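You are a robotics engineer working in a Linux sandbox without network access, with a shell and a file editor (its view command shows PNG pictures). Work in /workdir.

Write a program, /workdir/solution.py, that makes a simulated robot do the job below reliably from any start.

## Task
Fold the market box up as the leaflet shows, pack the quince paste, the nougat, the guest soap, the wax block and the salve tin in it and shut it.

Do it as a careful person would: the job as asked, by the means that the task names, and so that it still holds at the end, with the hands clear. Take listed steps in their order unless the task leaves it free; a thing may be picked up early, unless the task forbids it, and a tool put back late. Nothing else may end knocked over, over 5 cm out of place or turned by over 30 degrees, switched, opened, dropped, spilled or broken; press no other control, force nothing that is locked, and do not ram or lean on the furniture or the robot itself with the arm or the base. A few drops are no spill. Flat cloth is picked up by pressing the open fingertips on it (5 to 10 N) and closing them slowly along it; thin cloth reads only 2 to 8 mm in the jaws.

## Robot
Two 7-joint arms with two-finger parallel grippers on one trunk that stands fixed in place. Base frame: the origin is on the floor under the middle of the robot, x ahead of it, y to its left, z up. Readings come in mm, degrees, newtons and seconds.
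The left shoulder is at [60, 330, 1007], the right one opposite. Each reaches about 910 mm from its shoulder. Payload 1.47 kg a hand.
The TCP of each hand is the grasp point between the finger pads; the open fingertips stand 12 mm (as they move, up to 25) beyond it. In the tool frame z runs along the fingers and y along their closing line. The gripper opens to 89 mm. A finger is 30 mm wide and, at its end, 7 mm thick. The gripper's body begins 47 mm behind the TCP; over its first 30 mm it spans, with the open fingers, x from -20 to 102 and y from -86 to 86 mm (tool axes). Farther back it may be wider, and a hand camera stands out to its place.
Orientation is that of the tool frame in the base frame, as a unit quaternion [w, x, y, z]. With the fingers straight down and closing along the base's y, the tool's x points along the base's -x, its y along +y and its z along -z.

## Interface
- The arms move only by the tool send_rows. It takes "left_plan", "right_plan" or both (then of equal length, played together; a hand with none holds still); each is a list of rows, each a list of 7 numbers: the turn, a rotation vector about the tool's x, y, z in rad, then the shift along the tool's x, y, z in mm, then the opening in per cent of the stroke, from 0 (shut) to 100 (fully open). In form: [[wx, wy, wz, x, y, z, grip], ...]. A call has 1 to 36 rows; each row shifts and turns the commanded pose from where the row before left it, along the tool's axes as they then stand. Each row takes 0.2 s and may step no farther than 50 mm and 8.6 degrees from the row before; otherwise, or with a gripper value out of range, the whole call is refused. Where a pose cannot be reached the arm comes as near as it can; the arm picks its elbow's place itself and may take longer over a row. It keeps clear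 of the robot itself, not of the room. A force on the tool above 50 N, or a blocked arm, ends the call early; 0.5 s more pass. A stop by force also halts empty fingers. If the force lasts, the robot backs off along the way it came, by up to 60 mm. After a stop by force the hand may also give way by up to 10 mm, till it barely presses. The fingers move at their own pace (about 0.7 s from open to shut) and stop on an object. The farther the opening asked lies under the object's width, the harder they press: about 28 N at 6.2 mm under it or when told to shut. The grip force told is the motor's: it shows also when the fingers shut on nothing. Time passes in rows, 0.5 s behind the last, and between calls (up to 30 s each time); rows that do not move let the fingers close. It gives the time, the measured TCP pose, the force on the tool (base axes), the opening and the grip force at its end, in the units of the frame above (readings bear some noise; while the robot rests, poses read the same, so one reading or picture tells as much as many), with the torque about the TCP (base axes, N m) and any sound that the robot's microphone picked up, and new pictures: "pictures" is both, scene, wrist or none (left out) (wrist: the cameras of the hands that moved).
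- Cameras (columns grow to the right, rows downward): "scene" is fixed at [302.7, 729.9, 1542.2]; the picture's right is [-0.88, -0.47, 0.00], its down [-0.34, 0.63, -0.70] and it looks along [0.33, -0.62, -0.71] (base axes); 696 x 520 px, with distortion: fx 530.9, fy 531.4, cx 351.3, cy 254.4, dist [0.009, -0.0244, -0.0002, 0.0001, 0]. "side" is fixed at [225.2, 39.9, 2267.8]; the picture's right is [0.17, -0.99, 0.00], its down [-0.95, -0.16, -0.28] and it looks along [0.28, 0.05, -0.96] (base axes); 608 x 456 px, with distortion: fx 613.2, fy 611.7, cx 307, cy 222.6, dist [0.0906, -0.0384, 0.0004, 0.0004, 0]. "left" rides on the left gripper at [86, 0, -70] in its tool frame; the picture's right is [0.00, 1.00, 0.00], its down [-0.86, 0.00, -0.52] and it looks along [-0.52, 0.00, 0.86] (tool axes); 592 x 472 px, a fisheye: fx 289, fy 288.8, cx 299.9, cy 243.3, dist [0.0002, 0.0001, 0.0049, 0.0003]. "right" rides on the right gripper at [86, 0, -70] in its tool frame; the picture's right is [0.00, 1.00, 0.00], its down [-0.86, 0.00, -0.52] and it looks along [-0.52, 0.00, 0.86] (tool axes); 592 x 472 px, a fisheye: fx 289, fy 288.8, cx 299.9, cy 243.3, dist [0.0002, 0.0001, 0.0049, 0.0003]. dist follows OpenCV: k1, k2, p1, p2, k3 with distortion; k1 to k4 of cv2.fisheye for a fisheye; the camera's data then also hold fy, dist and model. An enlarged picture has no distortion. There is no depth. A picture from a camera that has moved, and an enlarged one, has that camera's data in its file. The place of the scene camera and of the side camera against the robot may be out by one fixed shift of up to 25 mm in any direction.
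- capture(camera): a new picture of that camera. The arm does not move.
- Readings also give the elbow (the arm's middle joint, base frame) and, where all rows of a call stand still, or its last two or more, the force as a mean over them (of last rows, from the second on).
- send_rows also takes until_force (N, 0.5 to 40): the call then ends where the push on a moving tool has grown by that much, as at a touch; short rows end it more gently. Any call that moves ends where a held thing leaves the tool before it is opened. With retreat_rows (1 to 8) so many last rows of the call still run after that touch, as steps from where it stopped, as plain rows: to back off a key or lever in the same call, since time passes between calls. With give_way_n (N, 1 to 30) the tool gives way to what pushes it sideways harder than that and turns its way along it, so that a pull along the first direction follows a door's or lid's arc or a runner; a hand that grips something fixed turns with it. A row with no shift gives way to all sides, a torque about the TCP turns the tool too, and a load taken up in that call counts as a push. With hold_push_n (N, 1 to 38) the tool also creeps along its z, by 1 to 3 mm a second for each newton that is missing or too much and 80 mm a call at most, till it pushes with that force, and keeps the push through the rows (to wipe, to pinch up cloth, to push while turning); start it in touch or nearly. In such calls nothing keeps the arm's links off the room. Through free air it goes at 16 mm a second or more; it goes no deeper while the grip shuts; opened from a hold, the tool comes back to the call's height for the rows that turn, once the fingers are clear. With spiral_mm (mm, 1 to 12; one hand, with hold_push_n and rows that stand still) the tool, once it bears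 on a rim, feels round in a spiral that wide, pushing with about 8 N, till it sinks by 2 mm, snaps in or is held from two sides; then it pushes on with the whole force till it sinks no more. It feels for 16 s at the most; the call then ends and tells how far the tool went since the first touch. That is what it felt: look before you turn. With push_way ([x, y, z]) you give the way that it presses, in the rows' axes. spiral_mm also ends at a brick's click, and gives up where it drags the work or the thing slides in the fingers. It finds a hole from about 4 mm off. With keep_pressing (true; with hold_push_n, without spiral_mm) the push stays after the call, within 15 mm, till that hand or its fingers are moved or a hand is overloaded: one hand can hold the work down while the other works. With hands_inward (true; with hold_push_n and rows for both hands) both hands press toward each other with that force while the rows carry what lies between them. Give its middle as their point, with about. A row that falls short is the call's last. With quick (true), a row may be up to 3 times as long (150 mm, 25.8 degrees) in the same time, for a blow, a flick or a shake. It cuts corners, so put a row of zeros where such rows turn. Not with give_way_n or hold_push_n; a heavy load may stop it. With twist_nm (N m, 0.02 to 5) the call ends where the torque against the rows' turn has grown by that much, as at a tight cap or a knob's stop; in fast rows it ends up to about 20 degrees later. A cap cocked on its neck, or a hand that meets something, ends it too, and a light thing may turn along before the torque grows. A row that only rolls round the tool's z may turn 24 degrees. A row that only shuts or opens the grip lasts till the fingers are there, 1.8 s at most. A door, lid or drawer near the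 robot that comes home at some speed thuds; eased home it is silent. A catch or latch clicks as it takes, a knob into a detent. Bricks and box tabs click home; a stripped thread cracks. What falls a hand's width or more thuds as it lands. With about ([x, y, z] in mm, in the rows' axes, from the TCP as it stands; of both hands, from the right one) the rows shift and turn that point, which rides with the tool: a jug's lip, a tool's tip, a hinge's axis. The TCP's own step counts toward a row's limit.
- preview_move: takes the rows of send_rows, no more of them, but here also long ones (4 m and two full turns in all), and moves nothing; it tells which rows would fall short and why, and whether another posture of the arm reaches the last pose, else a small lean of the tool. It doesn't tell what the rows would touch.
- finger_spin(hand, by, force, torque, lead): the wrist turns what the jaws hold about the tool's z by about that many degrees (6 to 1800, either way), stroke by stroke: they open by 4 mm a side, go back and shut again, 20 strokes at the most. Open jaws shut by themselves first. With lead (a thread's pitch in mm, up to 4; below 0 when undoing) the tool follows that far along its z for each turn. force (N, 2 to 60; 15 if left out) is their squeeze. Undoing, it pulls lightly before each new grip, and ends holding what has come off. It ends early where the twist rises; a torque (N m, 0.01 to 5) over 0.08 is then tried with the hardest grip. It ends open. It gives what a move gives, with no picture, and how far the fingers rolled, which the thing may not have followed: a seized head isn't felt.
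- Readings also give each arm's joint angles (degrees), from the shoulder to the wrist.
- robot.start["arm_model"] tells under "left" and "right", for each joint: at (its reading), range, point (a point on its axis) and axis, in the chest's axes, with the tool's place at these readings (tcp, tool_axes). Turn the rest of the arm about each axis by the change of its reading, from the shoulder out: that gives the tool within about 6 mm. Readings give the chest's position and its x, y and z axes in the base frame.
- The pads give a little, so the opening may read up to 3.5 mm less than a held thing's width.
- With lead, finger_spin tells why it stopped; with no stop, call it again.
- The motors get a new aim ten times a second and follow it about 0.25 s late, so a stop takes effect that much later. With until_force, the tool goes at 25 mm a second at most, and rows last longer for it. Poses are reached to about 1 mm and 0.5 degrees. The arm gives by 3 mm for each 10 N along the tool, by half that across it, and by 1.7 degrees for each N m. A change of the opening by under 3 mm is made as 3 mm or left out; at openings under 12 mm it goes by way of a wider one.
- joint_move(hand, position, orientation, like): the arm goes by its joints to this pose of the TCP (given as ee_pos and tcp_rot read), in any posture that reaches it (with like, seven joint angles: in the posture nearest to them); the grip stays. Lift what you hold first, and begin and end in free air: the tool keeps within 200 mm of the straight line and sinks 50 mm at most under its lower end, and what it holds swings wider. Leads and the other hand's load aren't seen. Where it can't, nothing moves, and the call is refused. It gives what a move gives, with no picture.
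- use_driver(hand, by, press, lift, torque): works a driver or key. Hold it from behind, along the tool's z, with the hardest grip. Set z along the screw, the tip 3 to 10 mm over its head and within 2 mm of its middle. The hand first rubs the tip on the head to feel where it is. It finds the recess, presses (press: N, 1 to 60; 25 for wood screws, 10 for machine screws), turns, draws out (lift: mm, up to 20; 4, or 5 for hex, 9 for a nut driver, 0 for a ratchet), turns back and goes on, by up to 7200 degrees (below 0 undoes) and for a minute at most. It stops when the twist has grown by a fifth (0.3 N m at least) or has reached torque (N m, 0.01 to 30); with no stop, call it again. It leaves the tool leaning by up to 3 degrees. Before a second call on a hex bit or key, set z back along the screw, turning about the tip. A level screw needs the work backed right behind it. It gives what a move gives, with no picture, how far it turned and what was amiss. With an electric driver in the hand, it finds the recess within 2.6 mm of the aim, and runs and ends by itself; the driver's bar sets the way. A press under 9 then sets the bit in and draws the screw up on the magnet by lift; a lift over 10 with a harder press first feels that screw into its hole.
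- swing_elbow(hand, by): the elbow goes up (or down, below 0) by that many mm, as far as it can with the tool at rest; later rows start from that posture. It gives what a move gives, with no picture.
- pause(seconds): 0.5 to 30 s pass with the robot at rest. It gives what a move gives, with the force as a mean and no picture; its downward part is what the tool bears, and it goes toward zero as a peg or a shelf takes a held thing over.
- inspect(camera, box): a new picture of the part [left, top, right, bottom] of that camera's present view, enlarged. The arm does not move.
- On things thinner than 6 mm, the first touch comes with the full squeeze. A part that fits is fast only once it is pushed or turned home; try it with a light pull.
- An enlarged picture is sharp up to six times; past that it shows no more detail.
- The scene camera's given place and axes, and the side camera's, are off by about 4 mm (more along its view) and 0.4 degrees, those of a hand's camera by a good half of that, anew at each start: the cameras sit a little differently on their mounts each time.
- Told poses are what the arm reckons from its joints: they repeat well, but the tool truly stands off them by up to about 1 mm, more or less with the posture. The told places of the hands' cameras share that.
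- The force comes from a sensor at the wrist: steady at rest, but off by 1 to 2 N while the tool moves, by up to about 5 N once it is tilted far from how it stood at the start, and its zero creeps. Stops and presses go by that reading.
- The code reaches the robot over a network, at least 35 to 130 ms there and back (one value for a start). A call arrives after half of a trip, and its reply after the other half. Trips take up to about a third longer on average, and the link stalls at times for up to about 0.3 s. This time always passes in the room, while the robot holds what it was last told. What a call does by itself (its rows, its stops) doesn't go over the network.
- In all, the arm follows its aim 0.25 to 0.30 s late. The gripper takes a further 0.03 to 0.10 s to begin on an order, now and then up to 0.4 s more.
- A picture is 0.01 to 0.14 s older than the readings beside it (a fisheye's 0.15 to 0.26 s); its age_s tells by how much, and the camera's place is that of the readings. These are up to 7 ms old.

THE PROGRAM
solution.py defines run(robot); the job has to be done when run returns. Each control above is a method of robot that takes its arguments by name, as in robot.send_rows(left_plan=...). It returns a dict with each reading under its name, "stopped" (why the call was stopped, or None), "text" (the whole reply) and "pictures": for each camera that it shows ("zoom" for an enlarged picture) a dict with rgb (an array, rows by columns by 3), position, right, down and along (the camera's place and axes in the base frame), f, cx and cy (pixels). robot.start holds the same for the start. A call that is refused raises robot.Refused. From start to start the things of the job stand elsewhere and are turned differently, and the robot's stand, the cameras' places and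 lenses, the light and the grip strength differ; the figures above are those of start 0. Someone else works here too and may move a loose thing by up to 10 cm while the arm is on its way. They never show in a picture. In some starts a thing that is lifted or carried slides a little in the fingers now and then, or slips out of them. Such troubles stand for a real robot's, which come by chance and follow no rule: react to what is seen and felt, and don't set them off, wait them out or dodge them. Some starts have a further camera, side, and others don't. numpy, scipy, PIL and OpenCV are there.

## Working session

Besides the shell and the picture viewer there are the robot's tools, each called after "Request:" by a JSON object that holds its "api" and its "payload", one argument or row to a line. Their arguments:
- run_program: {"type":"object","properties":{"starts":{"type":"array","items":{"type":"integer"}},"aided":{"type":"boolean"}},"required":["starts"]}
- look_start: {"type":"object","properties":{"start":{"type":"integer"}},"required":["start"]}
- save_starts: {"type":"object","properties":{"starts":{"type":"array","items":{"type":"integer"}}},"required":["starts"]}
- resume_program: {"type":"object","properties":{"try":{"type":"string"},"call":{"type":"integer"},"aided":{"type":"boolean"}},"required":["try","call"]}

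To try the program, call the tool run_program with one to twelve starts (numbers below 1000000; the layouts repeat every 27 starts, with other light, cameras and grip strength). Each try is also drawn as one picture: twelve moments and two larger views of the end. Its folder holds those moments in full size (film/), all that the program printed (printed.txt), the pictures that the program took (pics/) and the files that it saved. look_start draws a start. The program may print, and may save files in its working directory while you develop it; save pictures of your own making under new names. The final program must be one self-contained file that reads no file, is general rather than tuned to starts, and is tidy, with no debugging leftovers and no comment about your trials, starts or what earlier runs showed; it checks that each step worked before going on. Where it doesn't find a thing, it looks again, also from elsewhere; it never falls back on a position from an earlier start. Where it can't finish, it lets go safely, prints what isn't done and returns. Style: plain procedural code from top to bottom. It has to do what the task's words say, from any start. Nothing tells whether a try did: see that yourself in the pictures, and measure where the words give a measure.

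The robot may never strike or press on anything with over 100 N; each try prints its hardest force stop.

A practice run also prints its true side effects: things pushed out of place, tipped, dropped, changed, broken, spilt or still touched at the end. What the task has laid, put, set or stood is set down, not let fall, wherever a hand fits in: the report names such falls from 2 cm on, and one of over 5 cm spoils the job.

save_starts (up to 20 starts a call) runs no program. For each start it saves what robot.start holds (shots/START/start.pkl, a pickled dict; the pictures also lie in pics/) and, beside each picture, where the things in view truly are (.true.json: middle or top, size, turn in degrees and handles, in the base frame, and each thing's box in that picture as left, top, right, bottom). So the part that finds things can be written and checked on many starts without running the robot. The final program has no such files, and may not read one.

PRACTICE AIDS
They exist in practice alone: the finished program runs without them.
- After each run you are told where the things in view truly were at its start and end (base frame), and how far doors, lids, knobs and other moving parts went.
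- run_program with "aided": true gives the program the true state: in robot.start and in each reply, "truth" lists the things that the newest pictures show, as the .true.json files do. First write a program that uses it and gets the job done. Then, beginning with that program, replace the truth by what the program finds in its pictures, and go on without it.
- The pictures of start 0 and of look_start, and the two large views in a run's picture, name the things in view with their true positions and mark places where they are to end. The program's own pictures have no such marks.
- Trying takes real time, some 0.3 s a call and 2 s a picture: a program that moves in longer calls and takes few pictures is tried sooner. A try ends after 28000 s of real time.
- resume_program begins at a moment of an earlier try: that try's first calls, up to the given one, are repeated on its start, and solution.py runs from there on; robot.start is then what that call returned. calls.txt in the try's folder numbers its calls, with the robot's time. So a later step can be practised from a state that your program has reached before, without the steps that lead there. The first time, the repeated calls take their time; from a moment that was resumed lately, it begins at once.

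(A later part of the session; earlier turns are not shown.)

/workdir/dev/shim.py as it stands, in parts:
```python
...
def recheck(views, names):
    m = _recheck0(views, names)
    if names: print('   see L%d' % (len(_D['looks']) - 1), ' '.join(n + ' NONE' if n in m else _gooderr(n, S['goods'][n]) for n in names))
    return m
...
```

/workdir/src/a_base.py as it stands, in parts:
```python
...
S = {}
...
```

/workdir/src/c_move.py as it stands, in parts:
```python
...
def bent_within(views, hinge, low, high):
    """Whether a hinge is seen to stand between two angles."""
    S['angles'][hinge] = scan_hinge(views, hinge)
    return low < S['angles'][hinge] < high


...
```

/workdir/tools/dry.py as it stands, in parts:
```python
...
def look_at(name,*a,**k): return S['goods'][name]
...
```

```bash
cd /workdir && cat src/e_*.py
```

```text
# ---------------------------------------------------------------- folding the tray

def hand_on(side):
    return HANDS[side > 0]


def overhang(x=0):
    """The box frame's y at which the table ends, for the box frame's x."""
    p = W((x, 0, 0))
    return edge_x(p[1]) - p[0]


def hold_base(side):
    hand = hand_on(side)
    R = lean(90 - 90 * side, 15) @ down(90 - 90 * side)
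    fly(**{hand: [raised(hand, 90), tip((25 * side, 25, 80), R)], other(hand): [
        raised(other(hand), 100), tip((-175 * side, -52, 120), down(90))]})
    go(**{hand: tip((25 * side, 25, tip_drop(R) + 4.8), R)})
    press_down(hand, 20)


def side_up(side):
    """Get under a side wall where it overhangs, and bend it well over so that it stays up."""
    hand, out = hand_on(side), 90 - 90 * side
    hold_base(-side)
    entry = min(-52, overhang(side * 135) - 36)

    def R(a):
        return lean(out, np.interp(a, [60, 150], [35, 5])) @ down(np.interp(a, [40, 110], [180 - out, 90]))

    def under(x, z, y=entry):
        return tip(vec(side * x, y, z) - R(0)[:, 0] * 14, R(0))

    def arc(a):
        along, normal = vec(side * cosd(a), 0, sind(a)), vec(side * sind(a), 0, -cosd(a))
        return touch(vec(side * 86.3, np.interp(a, [50, 110], [-52, 5]), 1) + 36 * along + normal, normal, R(a))

    fly(**{hand: [raised(hand, 100), under(175, 80)]})
    go(**{hand: [under(150, -24), under(123, -24), under(122, -8), under(121, 10)]
          + [arc(a) for a in (*range(40, 144, 12), 144)]}, step=30, rest=1)
    go(**{hand: [arc(a) for a in (124, 104, 110)] + [tip((side * 115, 0, 80), R(150))]}, onward=True)
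    views = look(hand)
    S['angles'][hand + ' side'] = 70
    locate(views)
    return bent_within(views, hand + ' side', 55, 100)


def pinch_wall(hand, p, R, thickness, lean_out=0):
    """Grip a wall from above; its top may lean out along the box's x."""
    go(**{hand: [tip(np.add(p, (lean_out, 0, z)), R, 45) for z in (55, 15)] + [tip(p, R, 32)]}, step=25)
    go(**{hand: tip(p, R)}, rest=2)
    if abs(gap_of(hand) - thickness) > 1.5:
        raise Stuck('a wall of the box is not in the grip')


def hold_side(side):
    """Hold a side wall upright."""
    pinch_wall(hand_on(side), (side * 86.3, 25, 14), down(90), 2.3, side * 6)
    S['angles'][hand_on(side) + ' side'] = 90


def ear_in(side, end):
    """Sweep an ear round with one finger and pinch it against its side wall."""
    hand, R = hand_on(side), down(90)

    def sweep(x, y, z=11):
        return finger((side * x, end * y, z), (-side, 0, 0), R, 62)

    def pinch(gap, z=14, y=36):
        return tip((side * (87.5 - gap / 2), end * y, z), R, gap)

    go(**{hand: [sweep(128, 104, 70), sweep(128, 104, 25), sweep(109, 106, 24), sweep(100, 108), sweep(66, 100)]}, step=35)
    go(**{hand: [sweep(53, 80), sweep(50, 55)] + [pinch(gap) for gap in (36, 26, 18, 12)]}, rest=1, onward=True)
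    go(**{hand: [pinch(26), pinch(26, y=-12), pinch(26, 70, -12)]})
    views, ear = look(hand), hand + (' back ear' if end > 0 else ' front ear')
    S['angles'][ear] = 88
    locate(views)
    return bent_within(views, ear, 70, 115)


def fold_sides():
    for side in (-1, 1):
        persist('a side wall does not stay up', side_up, side)


def fold_ears():
    for side in (-1, 1):
        hand = hand_on(side)
        hold_side(-side)
        go(**{hand: here(hand, (0, 0, 2), 45 * (gap_of(hand) > 1))}, rest=1)
        go(**{hand: [raised(hand, 72), tip((side * 110, 25, 80), down(90), 45)]})
        S['angles'][hand + ' side'] = 70
        for end in (-1, 1):
            persist('an ear does not stay in', ear_in, side, end)


def flank_on(p, along, R, side, depth):
    """Where the fingertip is when the side of the shut fingers bears on a card's edge at p, depth from their end."""
    normal = unit(np.cross(R[:, 2], along))
    normal *= np.sign(normal @ side)
    d = R.T @ normal
    return p - normal - R @ (15.5 * np.tanh(4 * d[0]), 10 * np.tanh(2 * d[1]), -depth)


def scoop(a, aside=0):
    """The right fingers under the side edge of the front wall, which stands at the angle a."""
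    late = np.interp(a, [45, 84], [0, 1])
    R = lean(-20 * late, 48 - 10 * late) @ down(70 * late)
    along = vec(0, -cosd(a), sind(a))
    p = vec(83 + aside, -70.7, .9) + np.interp(a, [10, 55, 80], [58, 85, 98]) * along
    return tip(flank_on(p, along, R, vec(0, sind(a), cosd(a)), 34), R)


def roll(b):
    """One finger pushes the inner wall over by the angle b while the other comes to back the front wall."""
    skew = np.interp(b, [0, 40, 60, 75, 95, 145], [20, 2, 12, 24, 35, 90])
    across_jaws, normal = vec(cosd(skew), -sind(skew), 0), vec(0, cosd(b), -sind(b))
    spare = np.interp(b, [0, 38, 60, 110, 140], [30, 20, -2.5, -2, 0])
    r, rim = np.interp(b, [100, 150], [36, 46]), min(b, 90)
    p = vec(np.interp(b, [40, 70, 95, 145], [42, 34, 34, 52]),
            -70.7 + 5.7 * sind(rim) + r * sind(b), 51.3 + 5.7 * cosd(rim) + r * cosd(b))
    tilt = 20
    for _ in range(3):
        R = lean(-skew, tilt) @ down(90 - skew)
        d = R.T @ normal
        pusher = p - normal * (.9 + 11.5 * abs(d[0]) + 3.3 * abs(d[1]) + 4 * (np.hypot(d[0], d[2]) - d[2]))
        to_corner = vec(86.3, -71.3, 0) - pusher
        span = to_corner @ across_jaws + spare
        if b > 60:
            span -= max(0, to_corner @ (sind(skew), cosd(skew), 0) - 15.5) * cosd(skew) / sind(skew)
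        tilt = np.clip(np.degrees(np.arctan2(pusher[2] - 34, span)), 0, 35)
    return finger(pusher, -across_jaws, R, np.clip(span / cosd(tilt) - 3.3, 8, 88))


def front_over():
    """Raise the front wall, roll the inner wall over the ears and squeeze the two together."""
    fly(right=[raised('right', 75), tip((150, -130, 70), rz(-S['box'][2]) @ scoop(0)[1])])
    go(right=[scoop(-8, 55)] + [scoop(a) for a in (-8, 0, 15, 30)])
    go(right=[scoop(a) for a in (40, 50, 60, 68, 76, 84)], step=30, onward=True)
    go(right=roll(-6), step=15, onward=True)
    for first, last in ((0, 37.5), (37.5, 60), (60, 82.5), (82.5, 105), (105, 150)):
        go(right=[roll(b) for b in np.arange(first + 7.5, last + 1, 7.5)], step=30, onward=True)
    R = down(0)
    go(right=[tip((48, -71.8 + gap / 2, z), R, gap) for gap, z in ((25, 9), (22, 9), (19, 10), (16, 11.5), (13, 13))],
       onward=True)
    go(right=tip((48, -67.8, 14), R), rest=2, onward=True)
    thickness = gap_of('right')
    go(right=tip((48, -67.8, 14), R, 30), rest=1, onward=True)
    go(right=tip((48, -67.8, 90), R, 30), onward=True)
    return 5 < thickness < 12


def tabs_home():
    """Press on the front wall's rim till the inner wall's tabs are in their slots."""
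    R = lean(-45, 12) @ down(0)
    go(right=[tip((40, -68, 80), R), tip((30, -68, 62), R)], rest=1)
    reply = go(right=tip((30, -68, 44), R), step=4, until_force=15)
    go(right=tip((50, -75, 90), R))
    views = look('right')
    return locate(views) and 'click' in reply['text']


def fold_front():
    persist('the inner wall does not go down', front_over)
    S['angles'].update({'front': 90, 'rim': 85, 'inner': 95, 'left side': 90, 'right side': 90},
                       **{name: 90 for name in PANELS if 'ear' in name})
    locate(look('right'))
    persist("the inner wall's tabs do not click home", tabs_home)


# ---------------------------------------------------------------- folding the lid

def lid_edge(a, aside=0):
    """The right fingers under the edge of the lid's wing, with the back wall at the angle a."""
    R, along = lean(0, 42) @ down(180), vec(0, cosd(a), sind(a))
    p = flank_on(vec(125 + aside, 70.7, .9) + 125 * along, along, R, vec(0, -sind(a), cosd(a)), 22)
    return tip(p + R[:, 2] * max(0, 2.5 + tip_drop(R) - p[2]) / R[2, 2], R)


def fork(a, bend, gap, x=54):
    """The right fingers round the flap from the side, with the back wall at the angle a."""
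    along = vec(0, cosd(a + bend), sind(a + bend))
    return tip(vec(x, 70.7 + 183 * cosd(a), .9 + 183 * sind(a)) + 22 * along, frame((-1, 0, 0), along), gap)


def back_up(grip, R):
    """Tip the tray to get under the lid, and raise the lid with the back wall."""
    pivot = vec(0, max(-70.7, overhang()), 0)
    tipped = rot((1, 0, 0), np.degrees(44 / (195 - pivot[1])))
    go(left=tip(pivot + tipped @ (grip - pivot), tipped @ R), turn=4)
    go(right=[lid_edge(14, 40), lid_edge(14)], step=30)
    go(left=tip(grip - (0, 0, 1), R), turn=4)
    go(right=[lid_edge(a) for a in range(20, 98, 11)], step=30)
    go(right=[lid_edge(a) for a in (80, 65, 50, 35, 25)], step=35)
    go(right=[here('right', (45, 0, 30)), fork(31, 0, 50, 150)])
    if bent_within(look('right'), 'back', 20, 45):
        return True
    go(right=tip((180, 190, 70), lid_edge(0)[1]))
    return False


def fold_back():
    R, grip = down(-90), vec(-86.3, 0, 24)
    go(left=here('left', gap=32), rest=1)
    go(left=raised('left', 65))
    fly(left=tip(grip + (0, 0, 55), R, 45), right=[raised('right', 120), tip((180, 190, 70), lid_edge(0)[1])])
    if not locate(look(*HANDS)):
        raise Stuck('the tray is not where it was folded')
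    pinch_wall('left', grip, R, 2.3)
    persist('the back wall does not stay up', back_up, grip, R)


def flap_in():
    """Take the flap between the right fingers and twist it over."""
    rest = S['angles']['back']
    go(right=[fork(rest, 0, 50, 150), fork(rest, 0, 50), fork(34, 0, 20), fork(38, 0, 5)], rest=2)
    go(right=[fork(38, bend, 5) for bend in range(8, 100, 8)], short_ok=True)
    go(right=[fork(34, 70, 20), fork(rest, 50, 40), fork(rest, 50, 40, 150)])
    go(right=fork(rest, 44, 60, 170))
    return bent_within(look('right'), 'flap', 30, 75)


def fold_flap():
    persist("the lid's flap does not stay in", flap_in)
    go(left=here('left', gap=40), right=tip((190, 190, 150), lid_edge(0)[1]), rest=1)


def on_lid(a, side):
    """Two spread fingers, leaning to the given side, on the lid at the angle a."""
    R = lean(90 - 90 * side, 24) @ down(90 - 90 * side)
    return finger((side * 22, 70.7 + 145 * cosd(a), 2 + 145 * sind(a) + tip_drop(R)), (0, 1, 0), R, 54)


def tray_down(side):
    """The tray tips up while the lid is held flat: press it back onto the table."""
    hand, R = hand_on(side), lean(90 - 90 * side, 18) @ down(90 - 90 * side)
    way = [raised(hand, 110), tip((side * 15, 30, 110), R)]
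    for a in (40, 30, 20, 10, 3):
        along, normal = vec(0, -cosd(a), sind(a)), vec(0, sind(a), cosd(a))
        way.append(touch(vec(side * 15, 70.7, .9) + 65 * along + normal, normal, R))
    go(**{hand: way})


def wing_in(side):
    """With a fingertip under a wing, the other hand presses the lid flat; the wing is then laid over onto it."""
    hand, helper, out = hand_on(side), hand_on(-side), 90 - 90 * side

    def R(a):
        return lean(out, np.interp(a, [60, 150], [40, 14])) @ down(np.interp(a, [50, 120], [180 - out, 90]))

    def arc(a):
        along, normal = vec(side * cosd(a), 0, sind(a)), vec(side * sind(a), 0, -cosd(a))
        return touch(vec(side * 82, 195, 1) + 33 * along + normal, normal, R(a))

    fly(**{hand: [raised(hand, 130), tip((side * 170, 195, 130), R(0)), tip((side * 160, 195, 45), R(0))],
           helper: [raised(helper, 130), on_lid(55, -side)]})
    go(**{hand: [tip((side * x, 195, 12), R(0)) for x in (152, 108)]})
    go(**{helper: [on_lid(a, -side) for a in np.linspace(40, 0, 7)]}, step=20)
    press_down(helper, 22)
    go(**{hand: [arc(a) for a in range(50, 171, 12)]}, step=30)
    go(**{hand: here(hand, (0, 0, -20))}, step=4, until_force=15)
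    go(**{hand: [arc(a) for a in (160, 140, 120, 100)] + [tip((side * 120, 195, 90), R(150))]})
    go(**{helper: [raised(helper, 70), tip((-side * 170, 150, 130), on_lid(0, -side)[1])]})
    tray_down(side)
    S['angles'].update({'back': 29, hand + ' wing': 92})
    return bent_within(overview(*HANDS), hand + ' wing', 72, 118)


def fold_wings():
    for side in (1, -1):
        persist('a wing of the lid does not stay in', wing_in, side)


# ---------------------------------------------------------------- moving and shutting the box

def carry_box(poses):
    """Slide the box through poses by its front wall."""
    R, p = down(0), vec(0, -67.8, 24.5)
    for _ in range(2):
        fly(right=[raised('right', 120), tip(p + (0, 0, 55), R, 45)], left=parked('left'))
        if locate(look('right')):
            break
        overview(*HANDS)
    pinch_wall('right', p, R, 8.1)
    corners = np.array([S['box'], *poses])
    way = []
    for q in np.vstack(track(corners, 6)[:, 1:]):
        set_box(*q)
        way.append(tip(p, R))
    go(right=way, step=30, turn=6)
    go(right=tip(p, R, 30), rest=1)
    go(right=tip(p + (0, 0, 65), R, 30))
    if not locate(look('right')):
        overview(*HANDS)


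def set_for_packing():
    y = S['box'][1]
    carry_box([(edge_x(y) + 85, y, -90)])


def behind(y, z, tilt, gap=0):
    """The left hand's upper fingertip at (y, z) behind the lid."""
    return finger((0, y, z), (0, -1, 1), lean(90, tilt) @ down(0), gap)


def on_top(a, s, off=3):
    """The point s from the hinge on the outside of the lid, which is open by the angle a."""
    return vec(70.7, 51.3) + s * vec(-cosd(a), sind(a)) + off * vec(sind(a), cosd(a))


def straddle(a, s, spare=0):
    """One left finger on the lid and the other behind the back wall."""
    upper = on_top(a, s, 2.5)
    d = vec(74.5 + spare, 25) - upper
    return behind(*upper, np.degrees(np.arctan2(-d[1], d[0])), np.linalg.norm(d) - 6.6)


def flank(y, z, tilt):
    """The narrow side of the right fingers facing the box's front at (y, z)."""
    R = lean(-90, tilt) @ down(-90)
    return tip(vec(0, y, z) + R[:, 0] * 15.5, R, 40)


def lid_down():
    """Push the back wall up and the lid over, while the right fingers steady the box and then steer the flap in."""
    fly(right=[raised('right', 90), flank(-95, 90, 35)], left=[raised('left', 170), behind(290, 150, 60)])
    go(right=[flank(-85, 40, 35), flank(-72, 40, 35)], left=[behind(270, 75, 60), behind(210, 62, 60)])
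    go(left=[behind(73.7 + 160 * cosd(a), 160 * sind(a), np.interp(a, [30, 88], [60, 52])) for a in range(30, 89, 8)]
       + [behind(76, 120, 52), behind(72, 80, 52), behind(*on_top(75, 28), 50), behind(*on_top(65, 28), 48),
          behind(*on_top(55, 30), 46, 10)])
    go(left=[behind(*on_top(47, 37), 46, 30), straddle(40, 45, 8), straddle(34, 50, 6), straddle(28, 55, 5)])
    go(left=straddle(22, 60, 5))
    go(right=[flank(-80, 38, 35), flank(-100, 38, 35), flank(-110, 75, 8)])
    S['angles'].update(back=90, lid=66)
    locate(look('right'), 'lid', 'flap')
    go(left=straddle(22, 60), right=[flank(-88, 75, 8), flank(-82, 68, 8), flank(-70, 61, 6), flank(-58, 58, 4)], step=10)
    go(left=[straddle(a, 60) for a in (17, 12, 9)],
       right=[flank(-58, 57, 4), flank(-58, 56, 4), flank(-60, 56, 4)], step=5)
    go(right=[flank(-75, 58, 10), flank(-110, 80, 20)])
    go(left=[straddle(a, 60) for a in (4, 1, -1)], step=5)
    go(left=[here('left', (0, 15, 25)), here('left', (0, 60, 80))])
    S['angles'].update(back=89, lid=92, flap=87)
    views = look(*HANDS)
    return locate(views) and bent_within(views, 'lid', 85, 100)


def shut_box():
    y = S['box'][1]
    carry_box([(edge_x(y) + 75, y, -70), (edge_x(0) + 90, 0, -35), (edge_x(-20) + 115, -20, 0)])
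    persist('the lid does not stay shut', lid_down)


# ---------------------------------------------------------------- the job

STEPS = [('finding the things', survey),
         ("bringing the blank to the table's edge", bring_blank),
         ('folding up the side walls', fold_sides),
         ('folding in the ears', fold_ears),
         ('folding and locking the front wall', fold_front),
         ('folding up the back wall', fold_back),
         ("folding the lid's flap", fold_flap),
         ("folding the lid's wings", fold_wings),
         ('setting the box back on the table', set_for_packing),
         ('packing the goods', pack_goods),
         ('shutting the box', shut_box)]


def withdraw():
    """Let go of everything and lift the hands clear."""
    for hand in HANDS:
        try:
            go(**{hand: here(hand, gap=min(gap_of(hand) + 14, OPEN))}, rest=2)
            fly(**{hand: parked(hand)}, speed=1)
        except (Stuck, S['robot'].Refused) as trouble:
            print('The %s hand could not be lifted clear: %s' % (hand, trouble))


def run(robot):
    S.clear()
    S.update({'robot': robot, 'reply': dict(robot.start), 'aim': {}, 'angles': {}, 'table': 740., 'table doubt': 15,
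              'gap': {hand: robot.start[hand + '_finger_gap'] for hand in HANDS},
              'mount': {hand: np.zeros(6) for hand in HANDS}, 'box': np.zeros(3)})
    for i, (_, step) in enumerate(STEPS):
        try:
            step()
        except (Stuck, robot.Refused) as trouble:
            print('Stopped: %s. Not done: %s.' % (trouble, ', '.join(what for what, _ in STEPS[i:])))
            break
    else:
        print('The box is folded, packed and shut.')
    withdraw()
```

```bash
cd /workdir && cat dev/shim.py; echo ------; cat tools/dry.py; echo ------; cat tools/build.sh tools/last.sh tools/lg.sh tools/v.py tools/dv.py
```

```text
# ======== development shim
import pickle as _pk, copy as _cp, glob as _gl, sys as _sys, traceback as _tb
_D = {'n': 0, 'T': {}, 'looks': [], 'marks': [], 'step': ''}
_call0, _go0, _look0, _fit0, _run0, _recheck0, _scan0 = call, go, look, fit_box, run, recheck, scan_hinge
_SHORT = {'left side': 'left side', 'front wall': 'front', 'wall top': 'rim', 'inner wall': 'inner', 'back wall': 'back', 'lid flap': 'flap',
          'right lid wing': 'right wing', 'left lid wing': 'left wing'}
def _state():
    st = {k: v for k, v in S.items() if k != 'robot'}
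    st['reply'] = {k: v for k, v in S['reply'].items() if k not in ('pictures', 'text', 'truth')}
    return _cp.deepcopy(st)
def _note(r):
    for t in r.get('truth') or []:
        n = t['name'].replace('market box ', '')
        _D['T'][_SHORT.get(n, n)] = dict(t, t=r.get('t', S['reply']['t']))
def call(name, **kw):
    _D['n'] += 1
    r = _call0(name, **kw); _note(r)
    extra = [l for l in r['text'].split('\n') if l.startswith(('heard', 'stopped', 'stops')) or 'out of reach' in l or 'other arm' in l]
    if name not in ('capture', 'pause'):
        s = ''
        for h in HANDS:
            if h + '_plan' in kw:
                p, R = pose(h); g = gap_of(h); J = r[h + '_joint angles']
                s += ' %s%s F%s g%.1f' % (h[0].upper(), np.round(L(p + R[:, 2] * tip_ahead(g))).astype(int).tolist(), np.round(rz(-S['box'][2]) @ r[h + '_force']).astype(int).tolist(), g)
                if J[5] < 10: s += ' J6=%.0f' % J[5]
                if abs(J[6]) > 160: s += ' J7=%.0f' % J[6]
        f = _sys._getframe(1)
        while f.f_code.co_name in ('go', 'fly', 'call', '_go0'): f = f.f_back
        print(('#%d %.0fs %s' % (_D['n'], r['t'], f.f_code.co_name) + s).replace(', ', ','), ' | '.join(e[:130] for e in extra).replace('the force on the tool changed by as much as was asked', 'touch').split('; the commanded')[0])
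    return r
def look(*hands):
    time.sleep(.3); views = []; replies = []
    for h in hands:
        call('capture', camera=h); views.append(make_view(h, S['reply']))
        replies.append((h, _D['n'], {k: v for k, v in S['reply']['pictures'][h].items() if k != 'rgb'}))
    if SCENE and _sys._getframe(1).f_code.co_name not in ('survey_views', 'close_views', 'see_blank', 'take', 'pack_good', 'shift_good'): call('capture', camera='scene')
    _D['looks'].append(dict(S=_state(), cams=replies, T=_cp.deepcopy(_D['T']), by=[_sys._getframe(i).f_code.co_name for i in (1, 2)], step=_D['step']))
    _pk.dump(_D['looks'], open('looks.pkl', 'wb'))
    return views
def _truthline():
    b = _D['T'].get('market box')
    if not b: return ''
    e = rz(-b['yaw']) @ vec(*(S['box'][:2] - b['centre'][:2]), 0)
    return 'err(%.1f,%.1f,%.1f) tilt%d%s ' % (e[0], e[1], wrap(S['box'][2] - b['yaw']), b['tilt'], '' if b['t'] > S['reply']['t'] - 2 else ' OLD') + ' '.join(
        '%s=%.0f/%.0f' % (''.join(w[0] for w in n.split()) if ' ' in n else n, v['now'], S['angles'].get(n, 0)) for n, v in _D['T'].items()
        if 'now' in v and v['t'] > S['reply']['t'] - 2 and abs(v['now'] - S['angles'].get(n, 0)) > 3.5)
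def fit_box(views, names, *a, **kw):
    b = S['box'].copy(); share = _fit0(views, names, *a, **kw)
    who = _sys._getframe(1).f_code.co_name
    if who == 'locate': who = '@' + _sys._getframe(2).f_code.co_name
    if who != 'find_blank' or kw.get('calibrate'):
        print('   fit %s L%d %.2f' % (who, len(_D['looks']) - 1, share), np.round(S['box'], 1).tolist(), 'z%.1f' % S['table'], 'moved', np.round(S['box'] - b, 1).tolist(), _truthline())
    t = _D['T'].get('market box')
    if CHEAT and who[0] == '@' and t:
        if t['tilt'] < 5 and (np.abs(S['box'][:2] - t['centre'][:2]).max() > 2.5 or abs(wrap(S['box'][2] - t['yaw'])) > 1.5):
            set_box(*t['centre'][:2], t['yaw']); print('   CHEAT')
        elif t['tilt'] >= 5: S['box'] = b
        for n, v in _D['T'].items():
            if 'now' in v and v['t'] > S['reply']['t'] - 2 and n in S['angles']: S['angles'][n] = v['now']
    return share
def T(tag=''):
    call('capture', camera='scene'); b = _D['T']['market box']; e = L((*b['centre'][:2], 740))
    print('   T', tag, 'box at (%.0f,%.0f,%.1f) tilt%d' % (e[0], e[1], wrap(b['yaw'] - S['box'][2]), b['tilt']), ' '.join(
        '%s=%.0f' % (''.join(w[0] for w in n.split()) if ' ' in n else n, v['now']) for n, v in _D['T'].items() if 'now' in v and v['t'] > S['reply']['t'] - .5 and abs(v['now']) > 3),
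        '|', ' '.join('%s F%s M%s g%.1f' % (h[0].upper(), np.round(rz(-S['box'][2]) @ S['reply'][h + '_force']).astype(int).tolist(), np.round(rz(-S['box'][2]) @ S['reply'][h + '_ft_torque'], 2).tolist(), gap_of(h)) for h in HANDS).replace(', ', ','))
def _gooderr(n, p):
    t = _D['T'].get(n)
    return '%s%s' % (n[:2], np.round(p).astype(int).tolist()) + (' err(%.1f,%.1f,%.0f) z%d tilt%d' % (*(p[:2] - t['centre'][:2]), wrap(p[2] - t['yaw'] + 30 * (n == 'wax block'), GOODS[n]['repeat']), t['centre'][2], t['tilt']) if t else '')
def recheck(views, names):
    m = _recheck0(views, names)
    if names: print('   see L%d' % (len(_D['looks']) - 1), ' '.join(n + ' NONE' if n in m else _gooderr(n, S['goods'][n]) for n in names))
    return m
def scan_hinge(views, h):
    a = _scan0(views, h); t = _D['T'].get(h, {})
    print('   scan L%d %s %d true %s%s' % (len(_D['looks']) - 1, h, a, t.get('now'), ' OLD' * (t.get('t', 0) < S['reply']['t'] - 3)))
    return a
def _wrap(i, what, step):
    def f():
        if _D.get('resume') is not None:
            if i < _D['resume']['i']: return
            S.update(_D['resume']['S']); S['reply'].update(S['robot'].start); _D['n'] = _D['resume']['n']; _D['T'] = _D['resume']['T']; _D['resume'] = None
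        if i > LAST: return
        _D['step'] = step.__name__
        _D['marks'].append(dict(i=i, S=_state(), n=_D['n'], T=_cp.deepcopy(_D['T']))); _pk.dump(_D['marks'], open('marks.pkl', 'wb'))
        print('==== STEP %d %s after call %d  wall %.0f' % (i, step.__name__, _D['n'], time.time() - _D['t0']))
        try: step()
        except Stuck: _tb.print_exc(limit=-3, file=_sys.stdout); call('capture', camera='scene'); raise
        if i == 0: print('   edge', np.round(S['edge'], 3), ' '.join(_gooderr(n, p) for n, p in S['goods'].items()))
    return what, f
def run(robot):
    global print
    _D['t0'] = time.time(); log = open('log.txt', 'w', buffering=1); import builtins
    def print(*a, **k):
        builtins.print(*a, file=log)
        if str(a[0]).startswith(('Stopped', 'The ', 'wall')): builtins.print(*a)
    _tb_print = _tb.print_exc
    _tb.print_exc = lambda limit=None, file=None: _tb_print(limit=limit, file=log)
    S['reply'] = dict(robot.start); _note(robot.start)
    if robot.start['t'] > .5:
        ms = [m for k in FROM.split() for f in _gl.glob('/workdir/runs/%s*/marks.pkl' % k) for m in _pk.load(open(f, 'rb'))]
        if EXP: ms += [dict(k, n=k['cams'][-1][1]) for r in FROM.split() for f in _gl.glob('/workdir/runs/%s*/looks.pkl' % r) for k in _pk.load(open(f, 'rb'))]
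        _D['resume'] = min(ms, key=lambda m: abs(m['S']['reply']['t'] - robot.start['t']) + np.abs(np.array(m['S']['reply']['left_ee_pos']) - robot.start['left_ee_pos']).sum() / 10)
        if EXP: _D['resume']['i'] = EXP[0]; STEPS[EXP[0]] = ('experiment', EXP[1])
    STEPS[:] = [_wrap(i, *s) for i, s in enumerate(STEPS)]
    _run0(robot)
    print('wall %.0f sim %.0f' % (time.time() - _D['t0'], S['reply']['t']))
------
# dry run of the whole program on a mock robot: catches Python errors and refused rows; reports arm strain
exec(open('/workdir/tools/dv.py').read())
import inspect
D=pickle.load(open('/workdir/view/surveys.pkl','rb'))
class Mock:
    class Refused(Exception): pass
    def __init__(s,k):
        s.start=pickle.load(open(f'/workdir/shots/{k}/start.pkl','rb')); s.r={a:b for a,b in s.start.items() if a!='pictures'}; s.n=0; s.rows=0; s.worst={}
    def reply(s,**k): s.n+=1; return dict(s.r,stopped=None,text='',**k)
    def pause(s,seconds): s.r['t']+=seconds; return s.reply()
    def capture(s,camera): return dict(stopped=None,text='',pictures=s.start['pictures'])
    def send_rows(s,left_plan=None,right_plan=None,quick=False,**o):
        assert set(o)<={'until_force','hold_push_n','keep_pressing','push_way','pictures'},o
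        k=3 if quick else 1
        for h,pl in zip(HANDS,(left_plan,right_plan)):
            if pl is None: continue
            assert 1<=len(pl)<=36; p,R=pose(h,s.r); n=len(pl)
            for w in pl:
                assert np.linalg.norm(w[3:6])<=50*k and np.degrees(np.linalg.norm(w[:3]))<=8.6*k and 0<=w[6]<=100,w
                p=p+R@w[3:6]; R=R@cv2.Rodrigues(np.array(w[:3]))[0]
                d=np.linalg.norm(p-247*R[:,2]-SHOULDER[h])
                if d>718:
                    f=[x.function for x in inspect.stack()[1:6] if x.function not in('go','fly','call')][0]; s.worst[f+h[0]]=max(s.worst.get(f+h[0],0),round(d))
            q=Rotation.from_matrix(R).as_quat(); s.r[h+'_ee_pos']=p; s.r[h+'_tcp_rot']=[q[3],*q[:3]]; s.r[h+'_finger_gap']=w[6]*.888
            tl,yaw=tilt_and_yaw(h,(p,R)); s.r[h+'_joint angles']=[0]*6+[(yaw-outward(h,p-247*R[:,2]))*(1 if h=='left' else -1)]
        s.r['t']+=.5+.2*n
        return s.reply()
def gap_of(hand):
    g=S['reply'][hand+'_finger_gap']; v=sys._getframe(1).f_locals
    return g if g>0 else v.get('width',v.get('thickness',8))
def look(*hands): S['robot'].n+=len(hands); return []
def fit_box(*a,**k): return .9
def look_at(name,*a,**k): return S['goods'][name]
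def survey():
    S.update({a:b for a,b in D[K].items() if a in('box','edge','room')}); T=truth(K)
    S['goods']={n:vec(*T[n]['centre'][:2],T[n]['yaw']) if n in T else vec(600,-400,0) for n in GOODS}
STEPS[0]=(STEPS[0][0],survey)
exec(open('/workdir/tools/dry_extra.py').read())
for K in map(int,sys.argv[1:]):
    m=Mock(K); print(K,end=' '); run(m); print('   calls',m.n,'t %.0f'%m.r['t'],m.worst)
------
#!/bin/bash
# build.sh [dev settings] [experiment file]  (no argument: final program)
cd /workdir; cat src/[a-e]_*.py > solution.py
if [ -n "$1" ]; then cat dev/shim.py $2 >> solution.py; printf "SCENE=CHEAT=False; LAST=99; FROM=''; EXP=None\n$1\n" >> solution.py; fi
python3 -m py_compile solution.py && rm -rf __pycache__
#!/bin/bash
# last.sh step [width] [n]: condensed log of the newest run(s)
n=$(ls /workdir/runs | tail -1 | cut -c1-3)
for d in /workdir/runs/${n}_*; do echo "--- $(basename $d)"; /workdir/tools/lg.sh $(basename $d) $1 ${2:-200}; done
#!/bin/bash
# lg.sh run from-step [width]: the log from a step on, without tracebacks
awk -v s="STEP $2 " 'index($0,s){p=1} p' $(ls -d /workdir/runs/$1* | head -1)/log.txt | grep -v '^  File\|^    \|^Traceback\|^<run\|withdraw\|^Stopped' | sed 's/ F\[-\?[01],-\?[01],-\?[01]\]//g; s/ g0.0//g; s/ tilt0//; s/stopped in row/row/; s/stops so far: [0-9]*, the hardest at [0-9]* N//' | cut -c1-${3:-165}
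exec(open('/workdir/tools/dv.py').read())
run=sys.argv[1]; LK=looks(run); ims=[]
for a in sys.argv[3:]:
    i,_,j=a.partition('.'); V,T=load(LK[int(i)])
    v=V[int(j or 0)]; im=draw(v,k=1) if not run.endswith('!') else v['rgb'][:,:,::-1].copy()
    im=im[:430,20:580].copy(); cv2.putText(im,'L'+a+' '+v['hand'],(4,16),0,.5,(0,255,255),1); ims.append(im)
sheet(ims,int(sys.argv[2]))
import sys,pickle,json,glob,time,numpy as np,cv2
for f in sorted(glob.glob('/workdir/src/[a-e]_*.py')): exec(compile(open(f).read(),f,'exec'))
def truth(s):
    T={}
    for f in glob.glob(f'/workdir/shots/{s}/pics/*.true.json'):
        for t in json.load(open(f))['things']: T[t['name']]=t
    return T
def fresh():
    S.clear(); S.update({'table':740.,'table doubt':15,'mount':{h:np.zeros(6) for h in HANDS},'angles':{}})
def start(s):
    fresh(); st=pickle.load(open(f'/workdir/shots/{s}/start.pkl','rb')); S['reply']=st
    return [make_view(h,st) for h in HANDS],truth(s)
def draw(view,names=PANELS,k=2):
    im=cv2.resize(view['rgb'][:,:,::-1],None,fx=k,fy=k,interpolation=cv2.INTER_CUBIC)
    cs,_=cv2.findContours(cv2.resize(view['clear'],None,fx=k,fy=k),0,1); cv2.drawContours(im,cs,-1,(255,0,0),1)
    ch=model_edges(view,S['angles'],names)
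    if ch:
        for u in project(view,place_edges(ch,S['angles'],S['box'],S['table'])[0]): cv2.circle(im,tuple(np.round(((u+.5)*k-.5)*8).astype(int)),8,(0,0,255),-1,16,3)
    return im
def looks(run):
    d=glob.glob('/workdir/runs/%s*'%run)[0]; LK=pickle.load(open(d+'/looks.pkl','rb'))
    pics={}
    for f in glob.glob(d+'/pics/*.json'):
        if 'true' in f or 'scene' in f or 'side' in f or 'zoom' in f: continue
        pics.setdefault(tuple(np.round(json.load(open(f))['position'],1)),[]).append(f[:-4]+'png')
    for k in LK:
        k['files']=[]
        for h,n,c in k['cams']:
            fs=sorted(pics[tuple(np.round(c['position'],1))]); k['files'].append(fs[0])
            if len(fs)>1: pics[tuple(np.round(c['position'],1))]=fs[1:]
    return LK
def load(k):
    import copy
    S.clear(); S.update(copy.deepcopy(k['S'])); V=[]
    for (h,n,c),f in zip(k['cams'],k['files']):
        r=dict(S['reply'],pictures={h:dict(c,rgb=cv2.imread(f)[:,:,::-1].copy())}); V.append(make_view(h,r))
    return V,k['T']
def sheet(ims,cols,out='view/a.png'):
    ims=list(ims)
    while len(ims)%cols: ims.append(ims[0]*0)
    cv2.imwrite('/workdir/'+out,np.vstack([np.hstack(ims[i:i+cols]) for i in range(0,len(ims),cols)]))
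def boxerr(T):
    b=T['market box']; e=rz(-b['yaw'])@vec(*(S['box'][:2]-b['centre'][:2]),0); return vec(e[0],e[1],wrap(S['box'][2]-b['yaw'])).round(1)
```

```bash
cd /workdir && python3 - <<'E'
s=open('tools/dry.py').read()
s=s.replace("def look_at(name,*a,**k): return S['goods'][name]\n","def recheck(*a,**k): return []\ndef bent_within(v,h,lo,hi): S['angles'][h]={'back':30}.get(h,(lo+hi)/2); return True\n")
s=s.replace("text='',**k)","text='click',**k)")
open('tools/dry.py','w').write(s)
E
python3 tools/dry.py 0 2 4 9 17 20
```

```text
0 The box is folded, packed and shut.
   calls 243 t 350 {}
2 The box is folded, packed and shut.
   calls 242 t 353 {}
4 The box is folded, packed and shut.
   calls 233 t 339 {}
9 The box is folded, packed and shut.
   calls 274 t 379 {'flap_inr': 719, 'wing_inl': 731}
17 The box is folded, packed and shut.
   calls 277 t 380 {'back_upr': 719, 'flap_inr': 721, 'wing_inl': 742}
20 The box is folded, packed and shut.
   calls 275 t 375 {'wing_inl': 733}
```

```bash
cd /workdir && tools/build.sh "SCENE=True"
```

```text
(no output)
```

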